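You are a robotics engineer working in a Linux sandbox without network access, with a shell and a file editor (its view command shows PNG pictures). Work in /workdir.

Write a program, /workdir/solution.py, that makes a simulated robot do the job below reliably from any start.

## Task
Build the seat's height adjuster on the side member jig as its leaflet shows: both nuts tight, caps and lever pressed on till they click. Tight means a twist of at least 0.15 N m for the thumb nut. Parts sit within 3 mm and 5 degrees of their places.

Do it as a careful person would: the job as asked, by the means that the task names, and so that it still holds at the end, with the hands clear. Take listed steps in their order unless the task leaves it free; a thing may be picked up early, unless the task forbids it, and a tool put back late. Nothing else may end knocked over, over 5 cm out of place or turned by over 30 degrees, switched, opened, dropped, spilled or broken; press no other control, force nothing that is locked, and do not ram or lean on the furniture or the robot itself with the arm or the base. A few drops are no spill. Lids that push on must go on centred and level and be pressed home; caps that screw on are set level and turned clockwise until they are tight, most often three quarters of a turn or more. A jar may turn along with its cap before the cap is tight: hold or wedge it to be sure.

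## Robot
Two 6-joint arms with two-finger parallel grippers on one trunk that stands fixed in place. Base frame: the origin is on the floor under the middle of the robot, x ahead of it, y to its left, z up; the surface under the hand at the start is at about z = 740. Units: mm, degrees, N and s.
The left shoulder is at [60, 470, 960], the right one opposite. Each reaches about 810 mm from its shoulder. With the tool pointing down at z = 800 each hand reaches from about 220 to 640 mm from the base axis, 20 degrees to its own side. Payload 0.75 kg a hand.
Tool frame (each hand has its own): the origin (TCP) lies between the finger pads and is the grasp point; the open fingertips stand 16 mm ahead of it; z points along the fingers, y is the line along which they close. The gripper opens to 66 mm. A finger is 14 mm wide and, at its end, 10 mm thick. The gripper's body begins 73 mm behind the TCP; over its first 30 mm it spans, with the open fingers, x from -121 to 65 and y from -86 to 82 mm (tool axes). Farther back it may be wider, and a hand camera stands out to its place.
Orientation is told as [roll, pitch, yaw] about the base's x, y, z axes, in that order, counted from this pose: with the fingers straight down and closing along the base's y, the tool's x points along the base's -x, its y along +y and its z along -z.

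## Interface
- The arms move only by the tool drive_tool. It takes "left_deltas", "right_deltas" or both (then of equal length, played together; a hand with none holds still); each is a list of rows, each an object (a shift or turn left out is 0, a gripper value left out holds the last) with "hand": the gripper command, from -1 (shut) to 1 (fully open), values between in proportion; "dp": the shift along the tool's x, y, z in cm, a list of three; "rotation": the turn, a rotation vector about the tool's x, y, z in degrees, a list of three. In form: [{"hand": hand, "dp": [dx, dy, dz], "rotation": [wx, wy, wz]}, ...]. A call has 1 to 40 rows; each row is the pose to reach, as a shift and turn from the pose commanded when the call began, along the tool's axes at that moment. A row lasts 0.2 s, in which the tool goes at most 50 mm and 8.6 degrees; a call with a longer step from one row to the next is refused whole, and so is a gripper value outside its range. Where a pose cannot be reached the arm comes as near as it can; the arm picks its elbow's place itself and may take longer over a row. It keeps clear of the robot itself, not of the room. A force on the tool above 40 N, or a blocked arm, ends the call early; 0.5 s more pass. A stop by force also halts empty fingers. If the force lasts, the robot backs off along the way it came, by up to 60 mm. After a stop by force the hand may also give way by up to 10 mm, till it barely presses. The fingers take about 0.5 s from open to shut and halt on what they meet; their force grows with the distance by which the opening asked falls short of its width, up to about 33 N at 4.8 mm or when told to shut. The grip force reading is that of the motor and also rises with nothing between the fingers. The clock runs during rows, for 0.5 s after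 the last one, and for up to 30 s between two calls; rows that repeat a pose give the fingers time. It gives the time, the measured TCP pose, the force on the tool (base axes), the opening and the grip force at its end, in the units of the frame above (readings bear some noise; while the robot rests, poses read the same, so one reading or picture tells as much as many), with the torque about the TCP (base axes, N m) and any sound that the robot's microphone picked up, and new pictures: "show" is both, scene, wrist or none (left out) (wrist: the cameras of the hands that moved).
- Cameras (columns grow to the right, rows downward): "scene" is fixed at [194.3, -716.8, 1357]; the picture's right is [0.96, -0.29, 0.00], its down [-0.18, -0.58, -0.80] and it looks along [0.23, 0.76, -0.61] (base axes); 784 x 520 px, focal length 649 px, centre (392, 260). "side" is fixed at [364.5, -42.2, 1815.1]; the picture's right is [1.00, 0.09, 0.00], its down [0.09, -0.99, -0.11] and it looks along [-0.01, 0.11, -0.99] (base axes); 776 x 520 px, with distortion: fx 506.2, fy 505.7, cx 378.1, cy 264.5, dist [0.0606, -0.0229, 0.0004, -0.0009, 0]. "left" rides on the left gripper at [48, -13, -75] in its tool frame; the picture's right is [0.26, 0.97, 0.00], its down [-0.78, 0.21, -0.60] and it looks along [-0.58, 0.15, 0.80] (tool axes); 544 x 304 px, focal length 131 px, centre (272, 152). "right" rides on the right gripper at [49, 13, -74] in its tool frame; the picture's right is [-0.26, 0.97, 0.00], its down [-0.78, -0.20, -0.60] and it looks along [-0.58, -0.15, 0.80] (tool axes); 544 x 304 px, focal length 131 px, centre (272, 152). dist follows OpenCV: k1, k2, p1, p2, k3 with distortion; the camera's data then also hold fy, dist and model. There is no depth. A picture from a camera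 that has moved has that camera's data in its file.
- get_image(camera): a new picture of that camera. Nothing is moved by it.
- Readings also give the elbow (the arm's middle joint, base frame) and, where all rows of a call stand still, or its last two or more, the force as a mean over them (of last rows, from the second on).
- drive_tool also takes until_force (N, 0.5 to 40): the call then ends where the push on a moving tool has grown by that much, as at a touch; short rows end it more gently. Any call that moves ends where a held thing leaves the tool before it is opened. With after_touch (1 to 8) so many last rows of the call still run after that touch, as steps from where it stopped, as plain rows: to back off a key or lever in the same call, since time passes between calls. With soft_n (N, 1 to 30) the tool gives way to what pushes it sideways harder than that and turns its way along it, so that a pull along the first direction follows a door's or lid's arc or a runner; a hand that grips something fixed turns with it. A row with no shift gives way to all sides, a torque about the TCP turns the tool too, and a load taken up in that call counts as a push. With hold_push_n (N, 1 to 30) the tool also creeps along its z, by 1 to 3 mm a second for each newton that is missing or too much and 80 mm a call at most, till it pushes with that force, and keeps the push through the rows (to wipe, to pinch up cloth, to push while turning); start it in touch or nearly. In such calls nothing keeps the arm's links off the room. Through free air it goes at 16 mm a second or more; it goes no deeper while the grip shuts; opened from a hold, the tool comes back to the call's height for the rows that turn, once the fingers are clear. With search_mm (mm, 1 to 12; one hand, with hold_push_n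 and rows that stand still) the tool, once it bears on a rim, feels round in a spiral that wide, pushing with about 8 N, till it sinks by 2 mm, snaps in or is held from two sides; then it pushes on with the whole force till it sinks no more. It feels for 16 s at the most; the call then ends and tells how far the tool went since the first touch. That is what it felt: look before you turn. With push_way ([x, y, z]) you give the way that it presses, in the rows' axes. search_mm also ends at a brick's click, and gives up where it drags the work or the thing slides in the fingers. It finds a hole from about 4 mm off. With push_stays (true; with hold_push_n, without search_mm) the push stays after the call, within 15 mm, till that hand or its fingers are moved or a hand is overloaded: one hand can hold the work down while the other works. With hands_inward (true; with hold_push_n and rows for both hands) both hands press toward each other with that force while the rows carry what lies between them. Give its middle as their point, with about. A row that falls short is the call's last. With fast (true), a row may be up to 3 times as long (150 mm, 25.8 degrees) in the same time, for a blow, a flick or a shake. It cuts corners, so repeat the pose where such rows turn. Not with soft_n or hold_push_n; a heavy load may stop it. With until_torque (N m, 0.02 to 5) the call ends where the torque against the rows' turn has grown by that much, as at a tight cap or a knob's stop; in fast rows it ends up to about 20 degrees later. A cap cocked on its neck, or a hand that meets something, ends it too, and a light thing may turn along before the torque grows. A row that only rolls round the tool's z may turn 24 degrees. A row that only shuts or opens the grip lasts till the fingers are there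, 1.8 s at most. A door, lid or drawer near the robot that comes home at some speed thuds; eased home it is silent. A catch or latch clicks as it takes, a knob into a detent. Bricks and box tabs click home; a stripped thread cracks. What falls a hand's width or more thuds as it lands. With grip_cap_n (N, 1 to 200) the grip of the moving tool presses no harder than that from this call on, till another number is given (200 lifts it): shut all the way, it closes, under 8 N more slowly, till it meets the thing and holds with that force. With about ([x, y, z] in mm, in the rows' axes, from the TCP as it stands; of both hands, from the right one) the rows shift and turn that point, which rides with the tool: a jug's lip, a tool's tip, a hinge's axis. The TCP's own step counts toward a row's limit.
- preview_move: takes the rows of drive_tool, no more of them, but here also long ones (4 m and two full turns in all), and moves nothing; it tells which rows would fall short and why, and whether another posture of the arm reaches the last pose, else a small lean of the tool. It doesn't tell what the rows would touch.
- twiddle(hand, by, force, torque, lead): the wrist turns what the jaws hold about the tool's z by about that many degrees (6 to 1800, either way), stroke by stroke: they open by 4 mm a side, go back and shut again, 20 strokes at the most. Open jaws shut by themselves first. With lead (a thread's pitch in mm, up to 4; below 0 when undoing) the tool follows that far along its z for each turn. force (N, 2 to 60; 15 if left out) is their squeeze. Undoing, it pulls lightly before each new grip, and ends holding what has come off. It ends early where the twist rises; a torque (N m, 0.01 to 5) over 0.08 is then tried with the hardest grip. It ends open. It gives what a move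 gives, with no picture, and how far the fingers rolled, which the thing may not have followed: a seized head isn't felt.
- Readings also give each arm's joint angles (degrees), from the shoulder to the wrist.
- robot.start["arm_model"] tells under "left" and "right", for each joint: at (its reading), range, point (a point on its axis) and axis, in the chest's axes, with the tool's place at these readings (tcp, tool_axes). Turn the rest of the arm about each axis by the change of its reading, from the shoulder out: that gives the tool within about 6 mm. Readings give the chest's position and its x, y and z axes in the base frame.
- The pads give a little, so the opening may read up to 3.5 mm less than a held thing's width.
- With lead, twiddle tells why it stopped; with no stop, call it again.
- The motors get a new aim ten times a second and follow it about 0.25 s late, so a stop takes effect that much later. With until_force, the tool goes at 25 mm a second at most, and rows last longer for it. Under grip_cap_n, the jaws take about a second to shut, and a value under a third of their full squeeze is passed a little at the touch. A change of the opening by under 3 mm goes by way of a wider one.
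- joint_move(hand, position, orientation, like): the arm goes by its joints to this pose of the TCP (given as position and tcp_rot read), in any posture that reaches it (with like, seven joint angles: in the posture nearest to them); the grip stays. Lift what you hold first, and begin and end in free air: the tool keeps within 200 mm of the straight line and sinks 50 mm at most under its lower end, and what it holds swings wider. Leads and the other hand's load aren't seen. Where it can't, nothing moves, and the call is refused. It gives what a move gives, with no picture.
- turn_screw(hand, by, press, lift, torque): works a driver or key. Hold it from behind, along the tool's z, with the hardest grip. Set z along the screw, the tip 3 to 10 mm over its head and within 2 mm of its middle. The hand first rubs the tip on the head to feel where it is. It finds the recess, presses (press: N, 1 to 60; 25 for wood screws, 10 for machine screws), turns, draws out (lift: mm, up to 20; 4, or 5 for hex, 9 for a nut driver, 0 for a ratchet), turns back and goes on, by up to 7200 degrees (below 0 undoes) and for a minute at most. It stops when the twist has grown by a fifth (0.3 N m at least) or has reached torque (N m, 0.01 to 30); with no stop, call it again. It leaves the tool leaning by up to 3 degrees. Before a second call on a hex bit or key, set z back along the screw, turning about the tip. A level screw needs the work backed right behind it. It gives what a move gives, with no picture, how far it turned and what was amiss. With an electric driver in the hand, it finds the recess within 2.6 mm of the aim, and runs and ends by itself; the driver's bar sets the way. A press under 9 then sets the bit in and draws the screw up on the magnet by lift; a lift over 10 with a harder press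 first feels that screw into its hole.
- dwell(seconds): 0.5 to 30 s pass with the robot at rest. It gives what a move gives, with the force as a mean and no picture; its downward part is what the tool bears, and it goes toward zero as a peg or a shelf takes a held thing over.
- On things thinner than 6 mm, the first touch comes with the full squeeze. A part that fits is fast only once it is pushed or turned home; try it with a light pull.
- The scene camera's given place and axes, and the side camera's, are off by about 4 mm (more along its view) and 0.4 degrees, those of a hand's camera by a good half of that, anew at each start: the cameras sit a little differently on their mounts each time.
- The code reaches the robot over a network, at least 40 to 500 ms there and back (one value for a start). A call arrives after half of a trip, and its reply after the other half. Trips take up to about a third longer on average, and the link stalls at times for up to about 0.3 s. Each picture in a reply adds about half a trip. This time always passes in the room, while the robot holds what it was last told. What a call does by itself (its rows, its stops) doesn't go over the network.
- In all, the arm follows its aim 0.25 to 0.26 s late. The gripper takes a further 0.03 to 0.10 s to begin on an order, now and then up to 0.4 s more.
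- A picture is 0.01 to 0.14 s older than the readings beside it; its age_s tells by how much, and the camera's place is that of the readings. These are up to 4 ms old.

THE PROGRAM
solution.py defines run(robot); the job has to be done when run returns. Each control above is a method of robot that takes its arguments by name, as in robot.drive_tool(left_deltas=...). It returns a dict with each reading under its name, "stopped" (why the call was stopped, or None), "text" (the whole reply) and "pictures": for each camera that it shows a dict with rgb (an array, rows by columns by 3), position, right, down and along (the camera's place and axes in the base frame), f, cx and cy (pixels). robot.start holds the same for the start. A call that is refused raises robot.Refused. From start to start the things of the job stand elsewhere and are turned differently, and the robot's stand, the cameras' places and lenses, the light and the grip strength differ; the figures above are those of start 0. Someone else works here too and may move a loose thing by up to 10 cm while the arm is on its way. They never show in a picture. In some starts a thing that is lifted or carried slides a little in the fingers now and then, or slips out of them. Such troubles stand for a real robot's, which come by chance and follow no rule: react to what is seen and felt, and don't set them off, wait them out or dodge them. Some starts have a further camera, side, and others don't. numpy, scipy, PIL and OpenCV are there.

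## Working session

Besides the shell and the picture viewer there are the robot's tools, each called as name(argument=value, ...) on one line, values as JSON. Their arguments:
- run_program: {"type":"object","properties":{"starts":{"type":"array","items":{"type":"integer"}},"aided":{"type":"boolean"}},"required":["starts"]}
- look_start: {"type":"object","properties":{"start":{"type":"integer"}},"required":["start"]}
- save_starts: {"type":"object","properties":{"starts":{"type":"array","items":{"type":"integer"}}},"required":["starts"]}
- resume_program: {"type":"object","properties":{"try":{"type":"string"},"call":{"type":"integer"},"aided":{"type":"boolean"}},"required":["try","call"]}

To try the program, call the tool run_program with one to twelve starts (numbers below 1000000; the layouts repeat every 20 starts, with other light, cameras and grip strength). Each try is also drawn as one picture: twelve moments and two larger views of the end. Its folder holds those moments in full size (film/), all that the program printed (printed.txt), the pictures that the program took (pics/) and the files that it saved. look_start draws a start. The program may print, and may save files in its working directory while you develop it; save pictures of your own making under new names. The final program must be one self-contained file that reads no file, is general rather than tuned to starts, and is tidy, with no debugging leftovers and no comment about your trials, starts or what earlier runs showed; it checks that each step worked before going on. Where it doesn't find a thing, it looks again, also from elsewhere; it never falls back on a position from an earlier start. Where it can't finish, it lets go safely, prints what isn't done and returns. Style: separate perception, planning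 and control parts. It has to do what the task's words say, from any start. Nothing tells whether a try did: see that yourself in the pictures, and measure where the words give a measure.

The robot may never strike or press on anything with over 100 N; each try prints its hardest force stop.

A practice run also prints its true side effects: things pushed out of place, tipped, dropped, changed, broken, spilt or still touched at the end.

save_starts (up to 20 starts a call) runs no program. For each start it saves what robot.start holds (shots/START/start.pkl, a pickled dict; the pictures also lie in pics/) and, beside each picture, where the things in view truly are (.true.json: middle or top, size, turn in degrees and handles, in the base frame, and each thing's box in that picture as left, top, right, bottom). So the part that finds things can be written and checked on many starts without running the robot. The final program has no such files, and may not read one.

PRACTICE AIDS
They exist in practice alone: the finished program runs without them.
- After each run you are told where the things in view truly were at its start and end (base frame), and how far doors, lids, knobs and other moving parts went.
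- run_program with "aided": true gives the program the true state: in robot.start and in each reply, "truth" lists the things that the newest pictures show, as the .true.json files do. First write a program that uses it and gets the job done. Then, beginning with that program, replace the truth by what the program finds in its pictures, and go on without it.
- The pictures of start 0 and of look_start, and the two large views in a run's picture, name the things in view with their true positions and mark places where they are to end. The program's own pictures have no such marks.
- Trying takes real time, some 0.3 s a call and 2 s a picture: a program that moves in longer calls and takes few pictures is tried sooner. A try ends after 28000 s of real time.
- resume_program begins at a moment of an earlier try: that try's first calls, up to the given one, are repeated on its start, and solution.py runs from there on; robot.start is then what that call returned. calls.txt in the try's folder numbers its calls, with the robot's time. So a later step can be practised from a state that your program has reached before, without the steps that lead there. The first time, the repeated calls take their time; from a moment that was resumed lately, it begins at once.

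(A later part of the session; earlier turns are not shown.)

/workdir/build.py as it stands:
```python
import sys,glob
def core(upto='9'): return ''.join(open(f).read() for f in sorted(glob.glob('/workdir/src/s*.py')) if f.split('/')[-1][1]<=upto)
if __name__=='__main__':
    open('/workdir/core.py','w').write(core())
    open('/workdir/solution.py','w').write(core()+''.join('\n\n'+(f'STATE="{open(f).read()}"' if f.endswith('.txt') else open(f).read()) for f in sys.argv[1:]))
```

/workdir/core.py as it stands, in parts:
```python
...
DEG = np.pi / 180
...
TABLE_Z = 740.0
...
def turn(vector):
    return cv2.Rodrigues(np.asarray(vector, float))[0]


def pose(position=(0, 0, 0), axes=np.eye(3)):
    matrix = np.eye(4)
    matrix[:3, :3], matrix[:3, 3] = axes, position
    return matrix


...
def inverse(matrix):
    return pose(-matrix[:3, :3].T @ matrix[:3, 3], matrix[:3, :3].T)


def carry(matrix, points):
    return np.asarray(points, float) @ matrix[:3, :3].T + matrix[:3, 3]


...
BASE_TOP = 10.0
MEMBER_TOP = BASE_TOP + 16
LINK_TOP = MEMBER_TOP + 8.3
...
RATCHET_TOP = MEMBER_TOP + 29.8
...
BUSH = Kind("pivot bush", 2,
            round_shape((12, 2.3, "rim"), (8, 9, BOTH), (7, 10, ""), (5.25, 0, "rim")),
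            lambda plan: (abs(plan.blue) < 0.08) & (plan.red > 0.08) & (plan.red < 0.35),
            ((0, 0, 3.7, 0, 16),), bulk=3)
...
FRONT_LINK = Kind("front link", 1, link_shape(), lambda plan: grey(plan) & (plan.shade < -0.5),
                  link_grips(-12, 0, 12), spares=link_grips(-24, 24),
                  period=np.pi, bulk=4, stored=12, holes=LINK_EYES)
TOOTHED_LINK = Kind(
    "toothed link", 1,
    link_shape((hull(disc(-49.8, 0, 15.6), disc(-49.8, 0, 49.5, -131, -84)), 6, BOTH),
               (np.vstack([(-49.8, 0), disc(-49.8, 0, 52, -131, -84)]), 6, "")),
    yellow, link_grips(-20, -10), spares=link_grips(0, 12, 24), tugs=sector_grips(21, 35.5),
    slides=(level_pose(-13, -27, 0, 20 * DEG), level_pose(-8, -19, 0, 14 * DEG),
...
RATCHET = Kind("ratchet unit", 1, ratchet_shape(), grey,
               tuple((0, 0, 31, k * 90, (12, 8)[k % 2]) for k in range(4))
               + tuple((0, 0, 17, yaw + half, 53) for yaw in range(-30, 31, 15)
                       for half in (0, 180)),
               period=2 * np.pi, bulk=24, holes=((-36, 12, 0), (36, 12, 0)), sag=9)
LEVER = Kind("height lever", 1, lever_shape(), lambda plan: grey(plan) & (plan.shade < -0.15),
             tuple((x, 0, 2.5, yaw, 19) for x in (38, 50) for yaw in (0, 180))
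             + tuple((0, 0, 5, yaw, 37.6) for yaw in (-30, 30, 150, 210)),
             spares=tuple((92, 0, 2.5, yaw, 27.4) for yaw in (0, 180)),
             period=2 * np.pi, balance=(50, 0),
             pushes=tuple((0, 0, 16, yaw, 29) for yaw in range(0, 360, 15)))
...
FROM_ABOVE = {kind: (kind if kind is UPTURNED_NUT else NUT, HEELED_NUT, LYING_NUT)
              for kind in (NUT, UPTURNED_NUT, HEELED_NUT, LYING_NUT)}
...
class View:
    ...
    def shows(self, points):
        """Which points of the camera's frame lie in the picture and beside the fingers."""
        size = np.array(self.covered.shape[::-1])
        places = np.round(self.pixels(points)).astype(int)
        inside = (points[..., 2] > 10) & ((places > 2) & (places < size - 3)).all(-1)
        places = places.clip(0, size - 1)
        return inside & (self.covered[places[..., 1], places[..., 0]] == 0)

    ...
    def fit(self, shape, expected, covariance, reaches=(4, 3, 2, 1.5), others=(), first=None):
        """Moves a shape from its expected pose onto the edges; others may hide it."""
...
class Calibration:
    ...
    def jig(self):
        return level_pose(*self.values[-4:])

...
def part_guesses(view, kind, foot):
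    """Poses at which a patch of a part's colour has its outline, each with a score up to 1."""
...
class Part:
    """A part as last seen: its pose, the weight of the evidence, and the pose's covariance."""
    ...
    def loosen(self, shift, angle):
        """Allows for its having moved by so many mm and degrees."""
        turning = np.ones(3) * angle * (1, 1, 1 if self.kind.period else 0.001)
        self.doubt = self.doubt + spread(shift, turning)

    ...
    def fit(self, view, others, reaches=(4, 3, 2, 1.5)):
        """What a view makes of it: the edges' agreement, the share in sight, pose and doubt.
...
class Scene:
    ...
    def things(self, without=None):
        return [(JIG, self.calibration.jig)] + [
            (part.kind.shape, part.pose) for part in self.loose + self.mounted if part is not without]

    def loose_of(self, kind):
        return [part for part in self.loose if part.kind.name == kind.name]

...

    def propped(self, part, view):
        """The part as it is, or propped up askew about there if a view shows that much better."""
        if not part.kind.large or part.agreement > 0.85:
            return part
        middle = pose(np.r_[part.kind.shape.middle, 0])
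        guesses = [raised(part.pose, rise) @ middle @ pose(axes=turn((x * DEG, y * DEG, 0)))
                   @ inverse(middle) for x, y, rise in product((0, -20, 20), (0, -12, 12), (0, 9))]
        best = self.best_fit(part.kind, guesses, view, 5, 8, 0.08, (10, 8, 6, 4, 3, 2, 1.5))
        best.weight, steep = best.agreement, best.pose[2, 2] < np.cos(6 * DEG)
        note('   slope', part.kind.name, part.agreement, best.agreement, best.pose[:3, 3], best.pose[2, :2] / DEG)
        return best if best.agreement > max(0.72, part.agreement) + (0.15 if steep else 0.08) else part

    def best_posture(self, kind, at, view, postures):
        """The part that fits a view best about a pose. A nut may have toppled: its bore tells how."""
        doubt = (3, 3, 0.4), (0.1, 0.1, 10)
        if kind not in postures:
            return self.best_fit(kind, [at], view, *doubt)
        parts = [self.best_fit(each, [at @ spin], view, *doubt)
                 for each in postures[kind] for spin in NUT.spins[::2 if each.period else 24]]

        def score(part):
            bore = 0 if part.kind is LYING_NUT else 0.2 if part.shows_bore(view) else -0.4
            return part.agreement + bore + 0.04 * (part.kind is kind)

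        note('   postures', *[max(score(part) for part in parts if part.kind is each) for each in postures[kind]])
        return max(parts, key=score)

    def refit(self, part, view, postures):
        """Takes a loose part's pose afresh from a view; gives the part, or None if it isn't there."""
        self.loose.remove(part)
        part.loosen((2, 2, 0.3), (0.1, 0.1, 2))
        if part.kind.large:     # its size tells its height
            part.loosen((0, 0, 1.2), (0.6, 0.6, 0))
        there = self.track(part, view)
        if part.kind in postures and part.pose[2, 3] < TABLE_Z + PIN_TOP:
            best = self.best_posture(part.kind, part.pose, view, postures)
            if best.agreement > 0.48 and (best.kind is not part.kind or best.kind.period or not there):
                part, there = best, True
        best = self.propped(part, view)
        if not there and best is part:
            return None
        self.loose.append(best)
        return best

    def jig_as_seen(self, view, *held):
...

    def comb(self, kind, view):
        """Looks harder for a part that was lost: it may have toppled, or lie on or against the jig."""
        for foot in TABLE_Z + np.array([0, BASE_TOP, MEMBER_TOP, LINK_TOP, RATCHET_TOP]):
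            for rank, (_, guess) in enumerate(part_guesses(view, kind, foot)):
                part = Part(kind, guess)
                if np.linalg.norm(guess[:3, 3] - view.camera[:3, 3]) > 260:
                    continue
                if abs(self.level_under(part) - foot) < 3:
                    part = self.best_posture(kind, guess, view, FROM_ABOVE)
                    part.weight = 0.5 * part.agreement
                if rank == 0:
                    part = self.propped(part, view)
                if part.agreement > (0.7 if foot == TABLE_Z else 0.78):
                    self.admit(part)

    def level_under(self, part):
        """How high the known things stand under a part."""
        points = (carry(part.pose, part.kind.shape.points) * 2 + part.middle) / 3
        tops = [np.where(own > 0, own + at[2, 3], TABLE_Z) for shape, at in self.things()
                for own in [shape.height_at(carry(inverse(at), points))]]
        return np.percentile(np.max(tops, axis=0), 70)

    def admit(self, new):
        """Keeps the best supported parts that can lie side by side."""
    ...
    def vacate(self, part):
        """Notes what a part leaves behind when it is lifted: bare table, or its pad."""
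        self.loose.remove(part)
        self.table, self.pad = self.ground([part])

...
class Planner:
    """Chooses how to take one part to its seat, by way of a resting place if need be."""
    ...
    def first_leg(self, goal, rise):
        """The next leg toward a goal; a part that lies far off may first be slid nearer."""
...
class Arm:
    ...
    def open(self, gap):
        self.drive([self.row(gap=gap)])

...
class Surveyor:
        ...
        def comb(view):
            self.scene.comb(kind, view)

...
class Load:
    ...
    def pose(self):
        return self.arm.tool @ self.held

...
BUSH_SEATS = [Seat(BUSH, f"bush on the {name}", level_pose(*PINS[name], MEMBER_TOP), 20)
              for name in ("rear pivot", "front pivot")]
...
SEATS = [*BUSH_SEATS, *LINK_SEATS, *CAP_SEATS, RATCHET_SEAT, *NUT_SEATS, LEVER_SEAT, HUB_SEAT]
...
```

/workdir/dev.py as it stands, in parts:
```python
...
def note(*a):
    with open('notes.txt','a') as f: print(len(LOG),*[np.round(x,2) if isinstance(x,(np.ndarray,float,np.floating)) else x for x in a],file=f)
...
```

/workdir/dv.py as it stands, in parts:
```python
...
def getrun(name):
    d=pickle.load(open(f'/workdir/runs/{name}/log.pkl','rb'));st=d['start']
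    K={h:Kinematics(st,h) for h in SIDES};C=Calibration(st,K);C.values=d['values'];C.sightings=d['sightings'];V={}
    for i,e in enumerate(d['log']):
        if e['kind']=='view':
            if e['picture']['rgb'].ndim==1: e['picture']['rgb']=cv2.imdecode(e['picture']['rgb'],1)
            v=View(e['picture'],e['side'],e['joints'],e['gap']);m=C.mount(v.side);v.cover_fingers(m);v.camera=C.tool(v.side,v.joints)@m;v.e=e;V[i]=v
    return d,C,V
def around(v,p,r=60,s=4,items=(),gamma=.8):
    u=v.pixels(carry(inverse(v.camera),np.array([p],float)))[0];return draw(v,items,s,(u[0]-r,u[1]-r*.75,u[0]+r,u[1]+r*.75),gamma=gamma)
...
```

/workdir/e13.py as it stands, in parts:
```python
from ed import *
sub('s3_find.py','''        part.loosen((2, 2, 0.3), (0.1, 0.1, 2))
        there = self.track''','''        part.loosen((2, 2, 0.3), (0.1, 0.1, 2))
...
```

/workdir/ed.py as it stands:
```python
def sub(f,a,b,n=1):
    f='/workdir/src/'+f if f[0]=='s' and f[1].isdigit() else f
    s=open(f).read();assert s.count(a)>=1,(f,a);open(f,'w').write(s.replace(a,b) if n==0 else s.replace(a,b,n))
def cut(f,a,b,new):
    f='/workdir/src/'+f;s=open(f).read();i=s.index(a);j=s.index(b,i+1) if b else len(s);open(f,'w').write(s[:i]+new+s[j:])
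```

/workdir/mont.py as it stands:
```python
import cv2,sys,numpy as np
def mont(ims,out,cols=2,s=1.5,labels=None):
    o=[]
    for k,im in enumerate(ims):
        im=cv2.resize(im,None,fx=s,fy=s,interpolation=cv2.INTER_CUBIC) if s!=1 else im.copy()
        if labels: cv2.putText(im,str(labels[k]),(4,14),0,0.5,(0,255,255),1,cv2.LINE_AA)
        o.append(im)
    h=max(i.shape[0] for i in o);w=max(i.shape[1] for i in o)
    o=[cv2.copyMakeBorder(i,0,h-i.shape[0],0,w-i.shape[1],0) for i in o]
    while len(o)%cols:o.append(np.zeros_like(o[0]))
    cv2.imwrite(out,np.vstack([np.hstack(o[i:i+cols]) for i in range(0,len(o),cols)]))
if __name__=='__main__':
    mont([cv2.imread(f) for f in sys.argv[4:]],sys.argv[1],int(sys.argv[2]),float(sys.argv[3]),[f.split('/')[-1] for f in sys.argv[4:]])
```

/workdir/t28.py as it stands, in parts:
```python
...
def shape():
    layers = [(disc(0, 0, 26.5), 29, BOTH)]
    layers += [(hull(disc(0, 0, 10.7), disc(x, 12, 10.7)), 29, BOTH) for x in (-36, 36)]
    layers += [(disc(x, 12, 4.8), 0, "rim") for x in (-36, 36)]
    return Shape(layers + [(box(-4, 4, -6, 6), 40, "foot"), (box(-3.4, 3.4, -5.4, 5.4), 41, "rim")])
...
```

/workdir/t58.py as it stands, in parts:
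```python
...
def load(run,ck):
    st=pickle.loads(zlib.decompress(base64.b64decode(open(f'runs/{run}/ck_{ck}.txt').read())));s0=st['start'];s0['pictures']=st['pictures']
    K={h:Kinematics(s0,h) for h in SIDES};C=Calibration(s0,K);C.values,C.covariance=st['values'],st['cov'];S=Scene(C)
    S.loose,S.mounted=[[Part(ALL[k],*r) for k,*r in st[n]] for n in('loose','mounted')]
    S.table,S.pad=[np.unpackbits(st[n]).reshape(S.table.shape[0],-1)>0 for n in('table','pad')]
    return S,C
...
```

```bash
cd /workdir && cat src/s8_job.py; cat dev.py x9.py x17.py; cat t68.py t69.py
```

```text
# ======================================================================================
# The job
# ======================================================================================

@dataclass
class Seat:
    """Where a part belongs in the jig's frame, and from how far above it is put there."""
    kind: Kind
    name: str
    pose: np.ndarray
    clear: float            # its foot is above the pins here
    entry: float = None     # the close fit begins here
    rest: float = 0.0       # it lies here before it is pressed or screwed home
    pressed: bool = False

    def __post_init__(self):
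        self.entry = self.entry or self.clear

    def takes(self, at, jig, play=3.5):
        """Whether a part with this pose is on the seat's pins."""
        misses = carry(at, self.kind.holes) - carry(jig @ self.pose, self.kind.holes)[:, None]
        return ((np.linalg.norm(misses[..., :2], axis=2) < play)
                & (misses[..., 2] < self.clear)).any(0).all()


def link_seat(kind, name, first, second):
    (x, y), (dx, dy) = np.add(first, second) / 2, np.subtract(second, first)
    return Seat(kind, name, level_pose(x, y, MEMBER_TOP + 2.3, np.arctan2(dy, dx)), 17.7, 7.7)


PINS = {"rear pivot": REAR_PIN, "front pivot": FRONT_PIN,
        "rear rail pin": REAR_RAIL_PIN, "front rail pin": FRONT_RAIL_PIN}
SHAFT = (30, -18)
BUSH_SEATS = [Seat(BUSH, f"bush on the {name}", level_pose(*PINS[name], MEMBER_TOP), 20)
              for name in ("rear pivot", "front pivot")]
LINK_SEATS = [link_seat(TOOTHED_LINK, "toothed link", REAR_PIN, REAR_RAIL_PIN),
              link_seat(FRONT_LINK, "front link", FRONT_PIN, FRONT_RAIL_PIN)]
CAP_SEATS = [Seat(CAP, f"cap on the {name}", level_pose(*pin, MEMBER_TOP + 10), 10, pressed=True)
             for name, pin in PINS.items()]
RATCHET_SEAT = Seat(RATCHET, "ratchet unit", level_pose(*SHAFT, MEMBER_TOP), 40)
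NUT_SEATS = [Seat(NUT, f"nut on the {name} stud", level_pose(*stud, MEMBER_TOP + 29.7), 10.3, rest=7.4)
             for name, stud in zip(("far", "near"), STUDS)]
LEVER_SEAT = Seat(LEVER, "lever", level_pose(*SHAFT, MEMBER_TOP + 30, np.pi / 2), 10.7, pressed=True)
HUB_SEAT = Seat(HUB_CAP, "hub cap", level_pose(*SHAFT, MEMBER_TOP + 41.5), 3.5, pressed=True)
SEATS = [*BUSH_SEATS, *LINK_SEATS, *CAP_SEATS, RATCHET_SEAT, *NUT_SEATS, LEVER_SEAT, HUB_SEAT]


class Job:
    """Fills the seats in the leaflet's order."""
    TRIES = 24

    def __init__(self, robot):
        self.rig = Rig(robot)
        self.scene = Scene(self.rig.calibration)
        self.surveyor = Surveyor(self.rig, self.scene)
        self.handler = Handler(self.rig, self.scene)
        self.to_do = list(SEATS)
        self.last_seen, self.failures = np.array([400, 0, TABLE_Z]), 0

    def lacks(self, kind):
        return len(self.scene.loose_of(kind)) < sum(seat.kind is kind for seat in self.to_do)

    def choose(self, seat):
        """The part that is easiest to take to a seat, and the first leg of its way."""
        jig, options = self.rig.calibration.jig, []
        for part in self.scene.loose_of(seat.kind):
            planner = Planner(self.scene, part, failures=self.failures)
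            if part.kind.righted:
                options.append((part, planner.righting()))
            elif seat.takes(part.pose, jig):
                options = [(part, planner.in_place())]
                break
            else:
                options.append((part, planner.first_leg(jig @ seat.pose, seat.clear + 5)))
        part, leg = min(options, key=lambda option: option[1].cost)
        if np.isinf(leg.cost):
            raise Trouble(f"no grasp takes the {seat.name} to its place")
        note(seat.name, leg.side, 'cost', leg.cost, 'tilt', np.arccos(-leg.picking[2, 2]) / DEG, leg.rest is not None, part.middle, 'w', leg.width, leg.becomes is not None, 'slide' * leg.sliding)
        return part, leg

    def attempt(self, fitter):
        """One pick and place; tells whether the seat is filled after it."""
        seat = fitter.seat
        for kind in KINDS if self.failures > 2 else (seat.kind,):
            if self.lacks(kind):
                self.surveyor.search(kind, self.last_seen)
        part, leg = self.choose(seat)
        self.last_seen = part.middle
        load = self.handler.pick(part, leg)
        if leg.sliding:
            self.handler.slide(load)
        elif leg.rest is not None:
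            self.handler.put_down(load)
        else:
            fitter.fit(load)
            return fitter.settle(trusted=True)
        return False

    def recover(self, fitter):
        """Frees the hand after trouble; tells whether the seat is filled all the same."""
        if self.handler.load:
            self.last_seen = carry(self.rig.active.tool, PINCH)
        self.handler.free_hand(fitter.seat)
        return fitter.visited and self.lacks(fitter.seat.kind) and fitter.settle(trusted=False)

    def mount(self, seat):
        fitter = Fitter(self.handler, seat)
        step, self.failures = self.attempt, 0
        for _ in range(self.TRIES):
            try:
                if step(fitter):
                    return
                step = self.attempt
            except Hopeless:
                raise
            except Trouble as trouble:
                print(f"{seat.name}: {trouble}")
                note('TROUBLE', trouble, self.rig.reply['t'])
                step, self.failures = self.recover, self.failures + 1
        raise Trouble(f"the {seat.name} was given up")

    def work(self):
        self.surveyor.survey()
        while self.to_do:
            self.mount(self.to_do[0])
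            self.to_do.pop(0)

    def finish(self):
        """Lets go, takes the hands clear and tells how things stand."""
        if self.to_do:
            with suppress(Trouble):
                self.handler.free_hand(self.to_do[0])
        for arm in self.rig.arms.values():
            if not arm.parked:
                with suppress(Trouble):
                    arm.park()
        if self.to_do:
            print("Not done:", ", ".join(seat.name for seat in self.to_do))
        else:
            print("The height adjuster is built.")
# ---- development hooks
import pickle as _pickle, time as _time
ALL=KINDS+(LYING_NUT,UPTURNED_NUT,HEELED_NUT)
def kind_no(k): return [each.shape for each in ALL].index(k.shape)
LOG=[];_T0=_time.time()
def note(*a):
    with open('notes.txt','a') as f: print(len(LOG),*[np.round(x,2) if isinstance(x,(np.ndarray,float,np.floating)) else x for x in a],file=f)
np.set_printoptions(precision=2,suppress=True,linewidth=200)
_call=Rig.call;NCALL=[0]
def _logged(self,control,**k):
    r=_call(self,control,**k);NCALL[0]+=1
    LOG.append(dict(kind='call',n=NCALL[0],control=control,args=k,reply={a:b for a,b in r.items() if a not in('pictures',)}));return r
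Rig.call=_logged
_look=Arm.look
def _looked(self):
    v=_look(self);v.index=len(LOG)
    LOG.append(dict(kind='view',n=NCALL[0],side=self.side,picture=dict(rgb=v.rgb,f=v.focal,cx=v.centre[0]+.5,cy=v.centre[1]+.5),joints=v.joints,gap=v.gap,camera=v.camera,values=self.calibration.values.copy()));return v
Arm.look=_looked
_pic=Rig.picture
def _counted(self,side): NCALL[0]+=1;return _pic(self,side)
Rig.picture=_counted
def save(rig):
    st=dict(rig.robot.start);st['pictures']={k:{a:b for a,b in p.items() if a!='rgb'} for k,p in st.get('pictures',{}).items()}
    for e in LOG:
        if e['kind']=='view' and e['picture']['rgb'].ndim==3: e['picture']=dict(e['picture'],rgb=cv2.imencode('.png',e['picture']['rgb'])[1].ravel())
    _pickle.dump(dict(log=LOG,start=st,values=rig.calibration.values,sightings=rig.calibration.sightings),open('log.pkl','wb'));note('wall',_time.time()-_T0,'t',rig.reply['t'])
_track=Scene.track
def _tracked(self,part,view,*a):
    p0=part.pose.copy();t=Part(part.kind,p0,1,part.doubt.copy());t.loosen(.3,.1);ag,sh,at,_=t.fit(view,self.things(part),*a);ok=_track(self,part,view,*a);d=twist_between(p0,at)
    LOG[view.index].setdefault('parts',[]).append((kind_no(part.kind),inverse(view.camera)@at))
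    note('  track',view.index,part.kind.name,ok,ag,sh,d[:3],d[3:]/DEG,'z',at[2,3]-TABLE_Z,'gap',view.gap);return ok
Scene.track=_tracked
import base64 as _b64,zlib as _zl
def checkpoint(job,tag):
    C=job.rig.calibration;S=job.scene;pp=lambda L:[(kind_no(p.kind),p.pose,p.weight,p.doubt) for p in L]
    st=dict(call=NCALL[0],start={k:v for k,v in START[0].items() if k!='pictures'},pictures={h:{a:b for a,b in START[0]['pictures'][h].items() if a!='rgb'} for h in SIDES},active=job.rig.active.side,values=C.values,cov=C.covariance,sightings=C.sightings,loose=pp(S.loose),mounted=pp(S.mounted),table=np.packbits(S.table),pad=np.packbits(S.pad),arms={h:(a.command,a.parked) for h,a in job.rig.arms.items()})
    open(f'ck_{tag}.txt','w').write(_b64.b64encode(_zl.compress(_pickle.dumps(st))).decode());note('CHECKPOINT',tag,'call',NCALL[0])
START=[None]
class _Resumed:
    def __init__(s,robot,start): s._r=robot;s.start=start
    def __getattr__(s,k): return getattr(s._r,k)
def make_job(robot):
    if 'STATE' not in globals(): START[0]=robot.start;return Job(robot)
    st=_pickle.loads(_zl.decompress(_b64.b64decode(STATE)));s0=START[0]=st['start']
    s0['pictures']=st['pictures']
    job=Job(_Resumed(robot,s0));job.rig.reply=robot.start if 'left_position' in robot.start else robot.dwell(seconds=.5)
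    C=job.rig.calibration;S=job.scene;C.values,C.covariance,C.sightings=st['values'],st['cov'],st['sightings'];NCALL[0]=st['call']
    S.loose,S.mounted=[[Part(ALL[k],*r) for k,*r in st[n]] for n in('loose','mounted')]
    S.table,S.pad=[np.pad(u:=np.unpackbits(st[n]).reshape(S.table.shape[0],-1)>0,((0,0),(S.table.shape[1]-u.shape[1],0))) for n in('table','pad')]
    job.rig.active=job.rig.arms[st['active']]
    for h,a in job.rig.arms.items(): a.command,a.parked=st['arms'][h]
    return job
def extra(r): return [l for l in r['text'].split('\n') if not l.startswith(('t:','left_','right_','chest','left joints','right joints'))]
def run(robot):
    job=make_job(robot)
    try:
        if 'STATE' not in globals(): job.surveyor.survey()
        del job.to_do[:len(job.scene.mounted)]
        while job.to_do:
            checkpoint(job,len(job.scene.mounted));job.mount(job.to_do[0]);job.to_do.pop(0)
    except Trouble as t: note('GAVE UP',t)
    finally:
        save(job.rig)
    job.finish()
_carry=Handler.carry_over;DROPPED={};_rng=[None]
def _dropping(self,load,hover):
    k=load.part.kind
    if k.large and DROPPED.get(k.name,0)<1:
        DROPPED[k.name]=DROPPED.get(k.name,0)+1;arm=load.arm
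        underside=carry(load.held,k.shape.points*(1,1,0)-(0,0,k.sag));points=np.vstack([underside,*hand_points(arm.gap)])
        corners=Terrain(self.scene).route(arm.way_to(raised(hover,8)),points,arm.kinematics.hand)
        path=[arm.joints]
        for t in (corners[0],*corners,hover): path+=sweep(arm.kinematics,path[-1],arm.posture(t),26)
        n=int(len(path)*_rng[0].uniform(.25,.95));arm.check(arm.send(arm.aims_along(path[1:n+1])[:-1]))
        note('DROP',k.name,n,len(path),(inverse(self.rig.calibration.jig)@load.pose)[:3,3])
        arm.open(min(66,arm.gap+5));arm.grip();raise Trouble('dropped on purpose')
    return _carry(self,load,hover)
Handler.carry_over=_dropping
def run(robot):
    job=make_job(robot);_rng[0]=np.random.default_rng(int(abs(robot.start['left_position'][0]*1000+robot.start['right_wrist_force'][0]*77)))
    job.to_do=[*BUSH_SEATS,*LINK_SEATS,RATCHET_SEAT,LEVER_SEAT]
    try:
        if 'STATE' not in globals(): job.surveyor.survey()
        del job.to_do[:len(job.scene.mounted)]
        while job.to_do:
            checkpoint(job,len(job.scene.mounted))
            try: job.mount(job.to_do[0])
            except Trouble as t:
                note('GAVE UP',t);print('GAVE UP',t)
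                with suppress(Trouble): job.handler.free_hand(job.to_do[0])
                if job.to_do[0] is RATCHET_SEAT: break
            job.to_do.pop(0)
    finally:
        save(job.rig)
    job.finish()
# replay the search after a drop: t68 RUN CK KIND
from t58 import *
import core,time
def replay(run,ck,k,quiet=True):
    core.note=(lambda *a:None) if quiet else print
    d,C0,V=getrun(run);S,C=load(run,ck);C.values=C0.values;N=open(f'runs/{run}/notes.txt').read().split('\n')
    i0=[int(l.split()[0]) for l in N if ' DROP '+k.name in l][0];i1=[int(l.split()[0]) for l in N if l and int(l.split()[0])>i0+5 and(' cost ' in l or 'TROUBLE' in l or 'GAVE' in l)][0]
    if ck==1: S.mounted=[Part(BUSH,C.jig@s.pose) for s in BUSH_SEATS];[S.vacate(p) for p in S.loose_of(BUSH)]
    [S.vacate(p) for p in S.loose_of(k)];vs=[i for i in V if i0<i<=i1]
    for i in vs[:7]: S.update(V[i])
    if not S.loose_of(k):
        for i in vs[:7]: S.comb(k,V[i])
    return S,C,V,vs
if __name__=='__main__':
  ims=[]
  for run,ck,k in(('038_start416',1,TOOTHED_LINK),('038_start416',2,FRONT_LINK),('038_start428',1,TOOTHED_LINK),('038_start433',1,TOOTHED_LINK),('038_start437',3,FRONT_LINK),('038_start423',1,TOOTHED_LINK)):
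    S,C,V,vs=replay(run,ck,k);p=S.loose_of(k)[0];v=V[vs[-1]];seat=LINK_SEATS[k is FRONT_LINK];goal=C.jig@seat.pose;P=Planner(S,p)
    print(run,k.name,(inverse(C.jig)@p.pose)[:3,3],'yaw',yaw_of(p.pose)/DEG,p.pose[2,:2]/DEG,p.weight,[(P.costs(s,p.pose,P.ways,15).min().round(1),P.costs(s,p.pose,P.ways,15,15).min().round(1),P.costs(s,goal,P.spins,22,8).min().round(1)) for s in SIDES],P.first_leg(goal,22.7).cost)
    ims.append(cv2.resize(around(v,p.middle,80,3,[(k.shape,inverse(v.camera)@p.pose)]),(420,315)))
  cv2.imwrite('v/a.png',np.vstack([np.hstack(ims[:3]),np.hstack(ims[3:])]))
from dv import *
ims=[]
for run,name,at in(('038_start423','ratchet',(536,-156,767)),('038_start422','ratchet',(479,15,766)),('038_start425','ratchet',(402,26,800)),('038_start437','ratchet',(494,-294,760)),('038_start431','height',(452,145,795)),('038_start423','toothed',(500,44,754))):
    d,C,V=getrun(run);N=open(f'runs/{run}/notes.txt').read().split('\n');i0=[int(l.split()[0]) for l in N if ' DROP '+name in l][0]+(60 if name=='toothed' else 0)
    at=np.array(at,float)-(0,0,0);c=[]
    for i,v in V.items():
        p=carry(inverse(v.camera),at[None]);
        if i>i0 and v.shows(p)[0] and p[0,2]>50: c.append((np.linalg.norm(p)*(1+np.linalg.norm(p[0,:2])/p[0,2]),i))
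    c.sort()
    for _,i in (c[0],c[min(4,len(c)-1)]):
        v=V[i];r=70*131/np.linalg.norm(at-v.camera[:3,3])*(1.3 if name!='ratchet' else 1);im=cv2.resize(around(v,at,r,4),(320,240));cv2.putText(im,run[-3:]+' '+str(i),(5,20),0,.6,(0,255,0),2);ims.append(im)
cv2.imwrite('v/a.png',np.vstack([np.hstack(ims[i:i+4]) for i in(0,4,8)]))
```

```bash
cd /workdir && cp -r src src_038 && cat ed.py dv.py t58.py && grep -h "slope" runs/037*/notes.txt | head -30; python3 - <<'E'
import glob,re,collections
import numpy as np
# overhead agreement for normal picks of large parts
out=collections.defaultdict(list)
for f in glob.glob('/workdir/runs/03[4-7]*/notes.txt'):
    N=open(f).read().split('\n')
    for i,l in enumerate(N):
        if ' cost ' in l and any(k in l for k in('link','ratchet','lever')):
            for m in N[i+1:i+12]:
                if '  track' in m:
                    w=m.split(); j=w.index('True') if 'True' in w else w.index('False')
                    out[' '.join(w[3:j])].append(float(w[j+1])); break
for k,v in out.items(): print(k,len(v),np.sort(v)[:12],np.median(v))
E
```

```text
def sub(f,a,b,n=1):
    f='/workdir/src/'+f if f[0]=='s' and f[1].isdigit() else f
    s=open(f).read();assert s.count(a)>=1,(f,a);open(f,'w').write(s.replace(a,b) if n==0 else s.replace(a,b,n))
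def cut(f,a,b,new):
    f='/workdir/src/'+f;s=open(f).read();i=s.index(a);j=s.index(b,i+1) if b else len(s);open(f,'w').write(s[:i]+new+s[j:])
# offline helpers
import build,pickle,sys
open('/workdir/core.py','w').write(build.core())
from core import *
from mont import mont
np.set_printoptions(precision=2,suppress=True,linewidth=200)
def shot(s): return pickle.load(open(f'/workdir/shots/{s}/start.pkl','rb'))
def mkview(rep,h,K): return View(rep['pictures'][h],h,K[h].joints(read_pose(rep,h)),rep[h+'_finger_gap'])
def draw(v,items=(),s=3,crop=None,cover=False,gamma=1):
    im=(255*(v.rgb[:,:,::-1]/255.)**gamma).astype(np.uint8)
    if cover: im=im.copy(); im[v.covered>0,0]=150
    im=cv2.resize(im,None,fx=s,fy=s,interpolation=cv2.INTER_CUBIC)
    for i,(sh,at,*o) in enumerate(items):
        P=carry(at,sh.points[v.visible(sh,at,*o)])
        for u in v.pixels(P): cv2.circle(im,tuple(np.round(((u+.5)*s-.5)*16).astype(int).tolist()),14,[(0,255,255),(255,0,255),(255,255,0)][i%3],-1,cv2.LINE_AA,4)
    return im if crop is None else im[int(max(0,crop[1])*s):int(crop[3]*s),int(max(0,crop[0])*s):int(crop[2]*s)]
def getrun(name):
    d=pickle.load(open(f'/workdir/runs/{name}/log.pkl','rb'));st=d['start']
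    K={h:Kinematics(st,h) for h in SIDES};C=Calibration(st,K);C.values=d['values'];C.sightings=d['sightings'];V={}
    for i,e in enumerate(d['log']):
        if e['kind']=='view':
            if e['picture']['rgb'].ndim==1: e['picture']['rgb']=cv2.imdecode(e['picture']['rgb'],1)
            v=View(e['picture'],e['side'],e['joints'],e['gap']);m=C.mount(v.side);v.cover_fingers(m);v.camera=C.tool(v.side,v.joints)@m;v.e=e;V[i]=v
    return d,C,V
def around(v,p,r=60,s=4,items=(),gamma=.8):
    u=v.pixels(carry(inverse(v.camera),np.array([p],float)))[0];return draw(v,items,s,(u[0]-r,u[1]-r*.75,u[0]+r,u[1]+r*.75),gamma=gamma)
def refit(C,V,fingers=True):
    C.sightings=[];K=C.kinematics
    for h in SIDES:
        for v in [v for v in V.values() if v.side==h and v.gap>60][:3]:
            at,cov=C.expect(h);f=v.fit(Fingers(v.gap),at,cov,(8,6,4,3,2,1.5))
            if f.agreement>.85:C.sightings.append((h,None,f.pose,np.linalg.solve(np.eye(6)+f.information@C.wobble(h,f.pose),f.information),f.pull*0))
    fits=[]
    for v in V.values():
        at,cov=C.expect(v.side,v.joints);f=v.fit(JIG,at,C.wobble(v.side,at)*25,(3,2,1.5))
        if f.agreement>.7 and f.seen>60: fits.append((v,f))
    for v,f in fits:
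        blur=np.eye(6)+f.information@C.wobble(v.side,f.pose);C.sightings.append((v.side,v.joints,f.pose,np.linalg.solve(blur,f.information),np.linalg.solve(blur,f.pull)))
    for _ in range(4): C.add(v.side,v.joints,Fit(f.pose))
    for v in V.values(): v.camera=C.tool(v.side,v.joints)@C.mount(v.side)
def ortho(v,T,z,x0,x1,y0,y1,res=.2,grid=10):
    x,y=np.meshgrid(np.arange(x0,x1,res),np.arange(y1,y0,-res));u=v.pixels(carry(inverse(v.camera)@T,np.dstack([x,y,0*x+z]))).astype(np.float32)
    im=cv2.remap((255*(v.rgb[:,:,::-1]/255.)**.8).astype(np.uint8),u[...,0],u[...,1],cv2.INTER_CUBIC)
    for a in range(int(np.ceil(x0/grid))*grid,x1,grid):
        for b in range(int(np.ceil(y0/grid))*grid,y1,grid): cv2.circle(im,(int((a-x0)/res),int((y1-b)/res)),2 if a==0 or b==0 else 1,(0,0,255),-1)
    return im
from dv import *
import base64,zlib
ALL=KINDS+(LYING_NUT,UPTURNED_NUT,HEELED_NUT)
def load(run,ck):
    st=pickle.loads(zlib.decompress(base64.b64decode(open(f'runs/{run}/ck_{ck}.txt').read())));s0=st['start'];s0['pictures']=st['pictures']
    K={h:Kinematics(s0,h) for h in SIDES};C=Calibration(s0,K);C.values,C.covariance=st['values'],st['cov'];S=Scene(C)
    S.loose,S.mounted=[[Part(ALL[k],*r) for k,*r in st[n]] for n in('loose','mounted')]
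    S.table,S.pad=[np.unpackbits(st[n]).reshape(S.table.shape[0],-1)>0 for n in('table','pad')]
    return S,C
def tl(T): return int(round(np.degrees(np.arccos(-T[2,2]))))
def show(T,marks=()):
    im=cv2.applyColorMap((T.heights*4).clip(0,255).astype(np.uint8),cv2.COLORMAP_JET);im=cv2.resize(im,None,fx=3,fy=3,interpolation=cv2.INTER_NEAREST)
    for p in marks: cv2.circle(im,tuple((((p[:2]-T.scene.places[0,0])/2+.5)*3).astype(int).tolist()),1,(255,255,255),-1)
    return im[::-1]
if __name__=='__main__':
    S,C=load(sys.argv[1],2);p=S.loose_of(TOOTHED_LINK)[0];P=Planner(S,p);goal=C.jig@LINK_SEATS[0].pose
    print(C.values[:6]/DEG,C.values[14:20]/DEG,p.pose[:3,3],C.jig[:3,3])
    for sl in(np.eye(4),)+p.kind.slides:
        r=p.pose@sl;T=Planner(S,p,p.kind.tugs)
        print(P.terrain.leaves_room(p.kind.shape,r),'tug',T.level_leg(p.pose,r,15).cost,'free',T.costs('left',r,T.spins,15).min(),'bar',P.costs('left',r,P.ways,15,15).min(),'free',P.costs('left',r,P.ways,15).min(),'lift',P.lifting(r,goal,22.7).cost)
    cv2.imwrite('v/a.png',show(P.terrain,carry(p.pose,p.kind.shape.points))[400:1200])
127    slope toothed link 0.78 0.85 [518.05 -60.82 756.76] [3.62 1.25]
528    slope height lever 0.83 0.84 [ 614.55 -358.22  742.05] [-0.33  0.9 ]
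116    slope toothed link 0.78 0.8 [629.05  66.67 752.25] [0.21 1.74]
660    slope height lever 0.85 0.86 [ 397.12 -216.85  739.01] [ 0.41 -1.49]
526    slope height lever 0.79 0.85 [356.15  43.   765.2 ] [ 1.12 -0.74]
131    slope toothed link 0.84 0.89 [ 606.66 -170.4   752.82] [0.3  3.16]
218    slope front link 0.71 0.74 [ 430.74 -145.59  767.23] [-1.67  1.12]
259    slope front link 0.83 0.85 [400.43 -92.43 767.64] [-1.78 -0.26]
306    slope front link 0.81 0.83 [401.57 -93.13 766.74] [-3.37  8.02]
611    slope height lever 0.82 0.88 [ 327.89 -247.39  744.83] [-1.52 -9.49]
630    slope height lever 0.83 0.8 [306.35  -6.33 767.75] [ 1.56 -0.66]
103    slope toothed link 0.84 0.9 [593.1  164.78 752.37] [-0.73 10.64]
133    slope toothed link 0.0 0.93 [421.06  48.1  764.86] [-1.1   1.48]
133    slope toothed link 0.0 0.91 [420.01  47.98 766.67] [-0.35 -0.39]
133    slope toothed link 0.0 0.9 [419.71  47.94 767.15] [-0.16 -0.84]
133    slope toothed link 0.0 0.64 [399.58  38.46 790.72] [ -1.63 -14.39]
133    slope toothed link 0.0 0.94 [420.17  48.73 766.53] [0.57 1.16]
133    slope toothed link 0.0 0.93 [419.73  49.05 767.41] [0.63 0.83]
133    slope toothed link 0.0 0.82 [411.33  51.49 779.63] [ 4.19 -3.89]
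133    slope toothed link 0.0 0.61 [442.4   69.47 758.44] [-19.83 -16.68]
133    slope toothed link 0.0 0.99 [422.08  50.23 763.12] [-0.75 -0.63]
133    slope toothed link 0.0 0.99 [421.65  51.08 761.8 ] [-1.97 -1.23]
133    slope toothed link 0.0 0.95 [418.41  45.15 770.91] [ 1.26 -1.61]
133    slope toothed link 0.0 0.76 [420.94  52.24 754.69] [-4.4  -9.96]
133    slope toothed link 0.0 1.0 [419.85  48.41 766.13] [-0.11 -5.04]
133    slope toothed link 0.0 1.0 [419.86  48.33 767.03] [ 0.12 -4.86]
133    slope toothed link 0.0 0.99 [421.52  49.79 755.15] [-12.01   1.81]
133    slope toothed link 0.0 0.99 [420.73  48.85 760.68] [-7.61  5.51]
133    slope toothed link 0.71 0.99 [420.7   48.68 762.04] [-6.45  5.04]
553    slope height lever 0.77 0.77 [583.22 -95.48 739.98] [ 0.29 -0.38]
toothed link 112 [0.23 0.23 0.33 0.37 0.47 0.53 0.56 0.57 0.59 0.6  0.6  0.64] 0.92
front link 33 [0.71 0.72 0.81 0.81 0.83 0.88 0.89 0.91 0.92 0.92 0.93 0.93] 0.94
ratchet unit 27 [0.63 0.63 0.89 0.89 0.9  0.9  0.9  0.91 0.91 0.92 0.92 0.93] 0.93
height lever 33 [0.61 0.72 0.73 0.77 0.79 0.79 0.79 0.79 0.8  0.82 0.83 0.83] 0.85
```

```bash
cd /workdir && cat > e15.py <<'E'
from ed import *
cut('s3_find.py','    def propped(','    def best_posture(','''    def support(self, part, views, reaches):
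        """Fits a part to several views in turn; tells how much of its outline they bear out."""
        agreements, shares = [], []
        for view in views:
            part.loosen(0.5, 0.3)
            agreement, in_sight, at, doubt = part.fit(view, self.things(), reaches)
            if agreement > 0.45 and in_sight > 0.12:
                part.pose, part.doubt = at, doubt
            agreements.append(agreement)
            shares.append(in_sight)
        part.agreement = np.dot(agreements, shares) / max(sum(shares), 0.6)
        return (part.agreement - 0.4) * sum(shares)

    def locate(self, kind, views):
        """Finds a large part by several views together: it may lie askew on or against things."""
        middle, candidates = pose(np.r_[kind.shape.middle, 0]), []
        slopes = [middle @ pose(axes=turn((x * DEG, y * DEG, 0))) @ inverse(middle)
                  for x, y in product((0, -22, 22), (0, -14, 14))]
        for view, foot in product(views, TABLE_Z + np.array([0, 13, MEMBER_TOP, 50])):
            for _, guess in part_guesses(view, kind, foot)[:1]:
                parts = [Part(kind, guess @ slope) for slope in slopes]
                for part in parts:
                    part.loosen(5, 8)
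                merits = [self.support(part, [view], (10, 8, 6, 4, 3, 2, 1.5)) for part in parts]
                candidates += [parts[index] for index in np.argsort(merits)[-2:]]
        for reaches, count in (((8, 5, 3, 2, 1.5), 5), ((4, 3, 2, 1.5), 3), ((3, 2, 1.5), 1)):
            for part in candidates:
                part.loosen(1.5, 2)
            merits = [self.support(part, views, reaches) for part in candidates]
            candidates = [candidates[index] for index in np.argsort(merits)[-count:]]
        for part in candidates:
            note('   located', kind.name, len(views), part.agreement, part.middle, part.pose[2, :2] / DEG)
            if part.agreement > 0.68:
                self.admit(part)

''')
sub('s3_find.py','''        best = self.propped(part, view)
        if not there and best is part:
            return None
        self.loose.append(best)
        return best
''','''        if not there or part.kind.large and part.weight < 1 and part.agreement < 0.7:
            return None
        self.loose.append(part)
        return part
''')
cut('s3_find.py','    def comb(','    def level_under(','''    def comb(self, kind, view):
        """Looks harder for a small part that was lost: it may have toppled, or lie on the jig."""
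        for foot in TABLE_Z + np.array([0, BASE_TOP, MEMBER_TOP, LINK_TOP, RATCHET_TOP]):
            for _, guess in part_guesses(view, kind, foot):
                if (np.linalg.norm(guess[:3, 3] - view.camera[:3, 3]) < 260
                        and abs(self.level_under(Part(kind, guess)) - foot) < 3):
                    part = self.best_posture(kind, guess, view, FROM_ABOVE)
                    part.weight = 0.5 * part.agreement
                    if part.agreement > (0.7 if foot == TABLE_Z else 0.78):
                        self.admit(part)

''')
E
python3 e15.py
cat > t71.py <<'E'
# locate after a drop, on logged views
from t58 import *
import core,time
CASES=[('038_start416',1,TOOTHED_LINK,(493,-60,769)),('038_start416',2,FRONT_LINK,(435,141,770)),('038_start428',1,TOOTHED_LINK,(413,-10,769)),('038_start433',1,TOOTHED_LINK,(373,19,769)),('038_start437',3,FRONT_LINK,(457,-6,753)),('038_start423',1,TOOTHED_LINK,(500,44,754)),('038_start431',None,LEVER,(452,145,795)),('038_start425',None,RATCHET,(402,26,800)),('037_start416',3,FRONT_LINK,(521,222,747))]
def case(run,ck,k,truth):
    d,C0,V=getrun(run);N=open(f'runs/{run}/notes.txt').read().split('\n')
    i0=[int(l.split()[0]) for l in N if (' DROP '+k.name in l) or(run[:3]!='038' and 'TROUBLE' in l and 'left the tool' in l)][0]
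    ck=[l.split()[2] for l in N if 'CHECKPOINT' in l and int(l.split()[0])<=i0][-1]
    S,C=load(run,ck);C.values=C0.values
    if len(S.mounted)<2: S.mounted=[Part(BUSH,C.jig@s.pose) for s in BUSH_SEATS];[S.vacate(p) for p in S.loose_of(BUSH)]
    [S.vacate(p) for p in S.loose_of(k)]
    vs=[i for i in V if i>i0 and V[i].gap>60 and np.linalg.norm(V[i].camera[:2,3]-truth[:2])<200 and V[i].shows(carry(inverse(V[i].camera),np.array([truth],float)))[0]][:4]
    return S,C,V,vs
if __name__=='__main__':
  ims=[]
  for run,ck,k,truth in CASES:
    S,C,V,vs=case(run,ck,k,truth);core.note=print;t=time.time();S.locate(k,[V[i] for i in vs]);core.note=lambda *a:None
    print(run,k.name,truth,vs,'t',round(time.time()-t,1))
    v=V[vs[0]];it=[]
    if S.loose_of(k):
        p=S.loose_of(k)[0];it=[(k.shape,inverse(v.camera)@p.pose)];seat=[s for s in SEATS if s.kind is k][0];P=Planner(S,p)
        print('   cost',P.first_leg(C.jig@seat.pose,seat.clear+5).cost,(inverse(C.jig)@p.pose)[:3,3])
    im=around(v,truth,80,3,it);ims.append(cv2.resize(im,(420,315)) if im.size else np.zeros((315,420,3),np.uint8))
  cv2.imwrite('v/a.png',np.vstack([np.hstack(ims[i:i+3]) for i in(0,3,6)]))
E
python3 t71.py
```

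```text
   located toothed link 4 0.9414893617021278 [487.87 -58.75 765.37] [0.44 1.97]
038_start416 toothed link (493, -60, 769) [113, 115, 163, 165] t 38.5
   cost 23.094619651541542 [ 93.39 -65.55  25.95]
   located front link 4 0.8616904500548848 [430.99 140.67 766.02] [ 4.3  -8.25]
038_start416 front link (435, 141, 770) [155, 157, 159, 161] t 30.0
   cost 2.3241789171216913 [ 15.05 129.87  25.9 ]
   located toothed link 4 0.8481624758220503 [419.9  -16.92 764.79] [0.37 2.53]
038_start428 toothed link (413, -10, 769) [103, 105, 107, 109] t 38.7
   cost 4.376066954037729 [ 62.05 -80.26  25.68]
   located toothed link 4 0.946852003270646 [372.69  21.53 766.07] [-0.42 -1.74]
038_start433 toothed link (373, 19, 769) [115, 117, 119, 123] t 35.7
   cost 10.931220094407976 [  6.34 -62.47  25.49]
   located front link 2 0.8692098092643052 [459.82  -9.44 748.03] [-0.91 -1.75]
038_start437 front link (457, -6, 753) [208, 211] t 6.7
   cost 10.055226635117055 [ 88.36 134.13   8.  ]
   located toothed link 4 0.8683333333333333 [519.88   4.75 758.64] [  0.41 -15.37]
038_start423 toothed link (500, 44, 754) [151, 153, 165, 167] t 37.7
   cost 17.91208279990343 [122.79  39.03  13.78]
   located height lever 4 0.6447602131438721 [528.03 -43.82 741.72] [ 6.35 -0.55]
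038_start431 height lever (452, 145, 795) [252, 254, 256, 282] t 31.6
   located ratchet unit 4 0.6161616161616161 [505.39 274.98 742.59] [14.34 21.02]
038_start425 ratchet unit (402, 26, 800) [241, 244, 247, 249] t 30.9
   located front link 3 0.7168758716875873 [518.25 221.72 741.83] [-1.92 -4.51]
037_start416 front link (521, 222, 747) [213, 215, 217] t 21.2
   cost 0.8716834917835865 [101.26 211.85   1.7 ]
```

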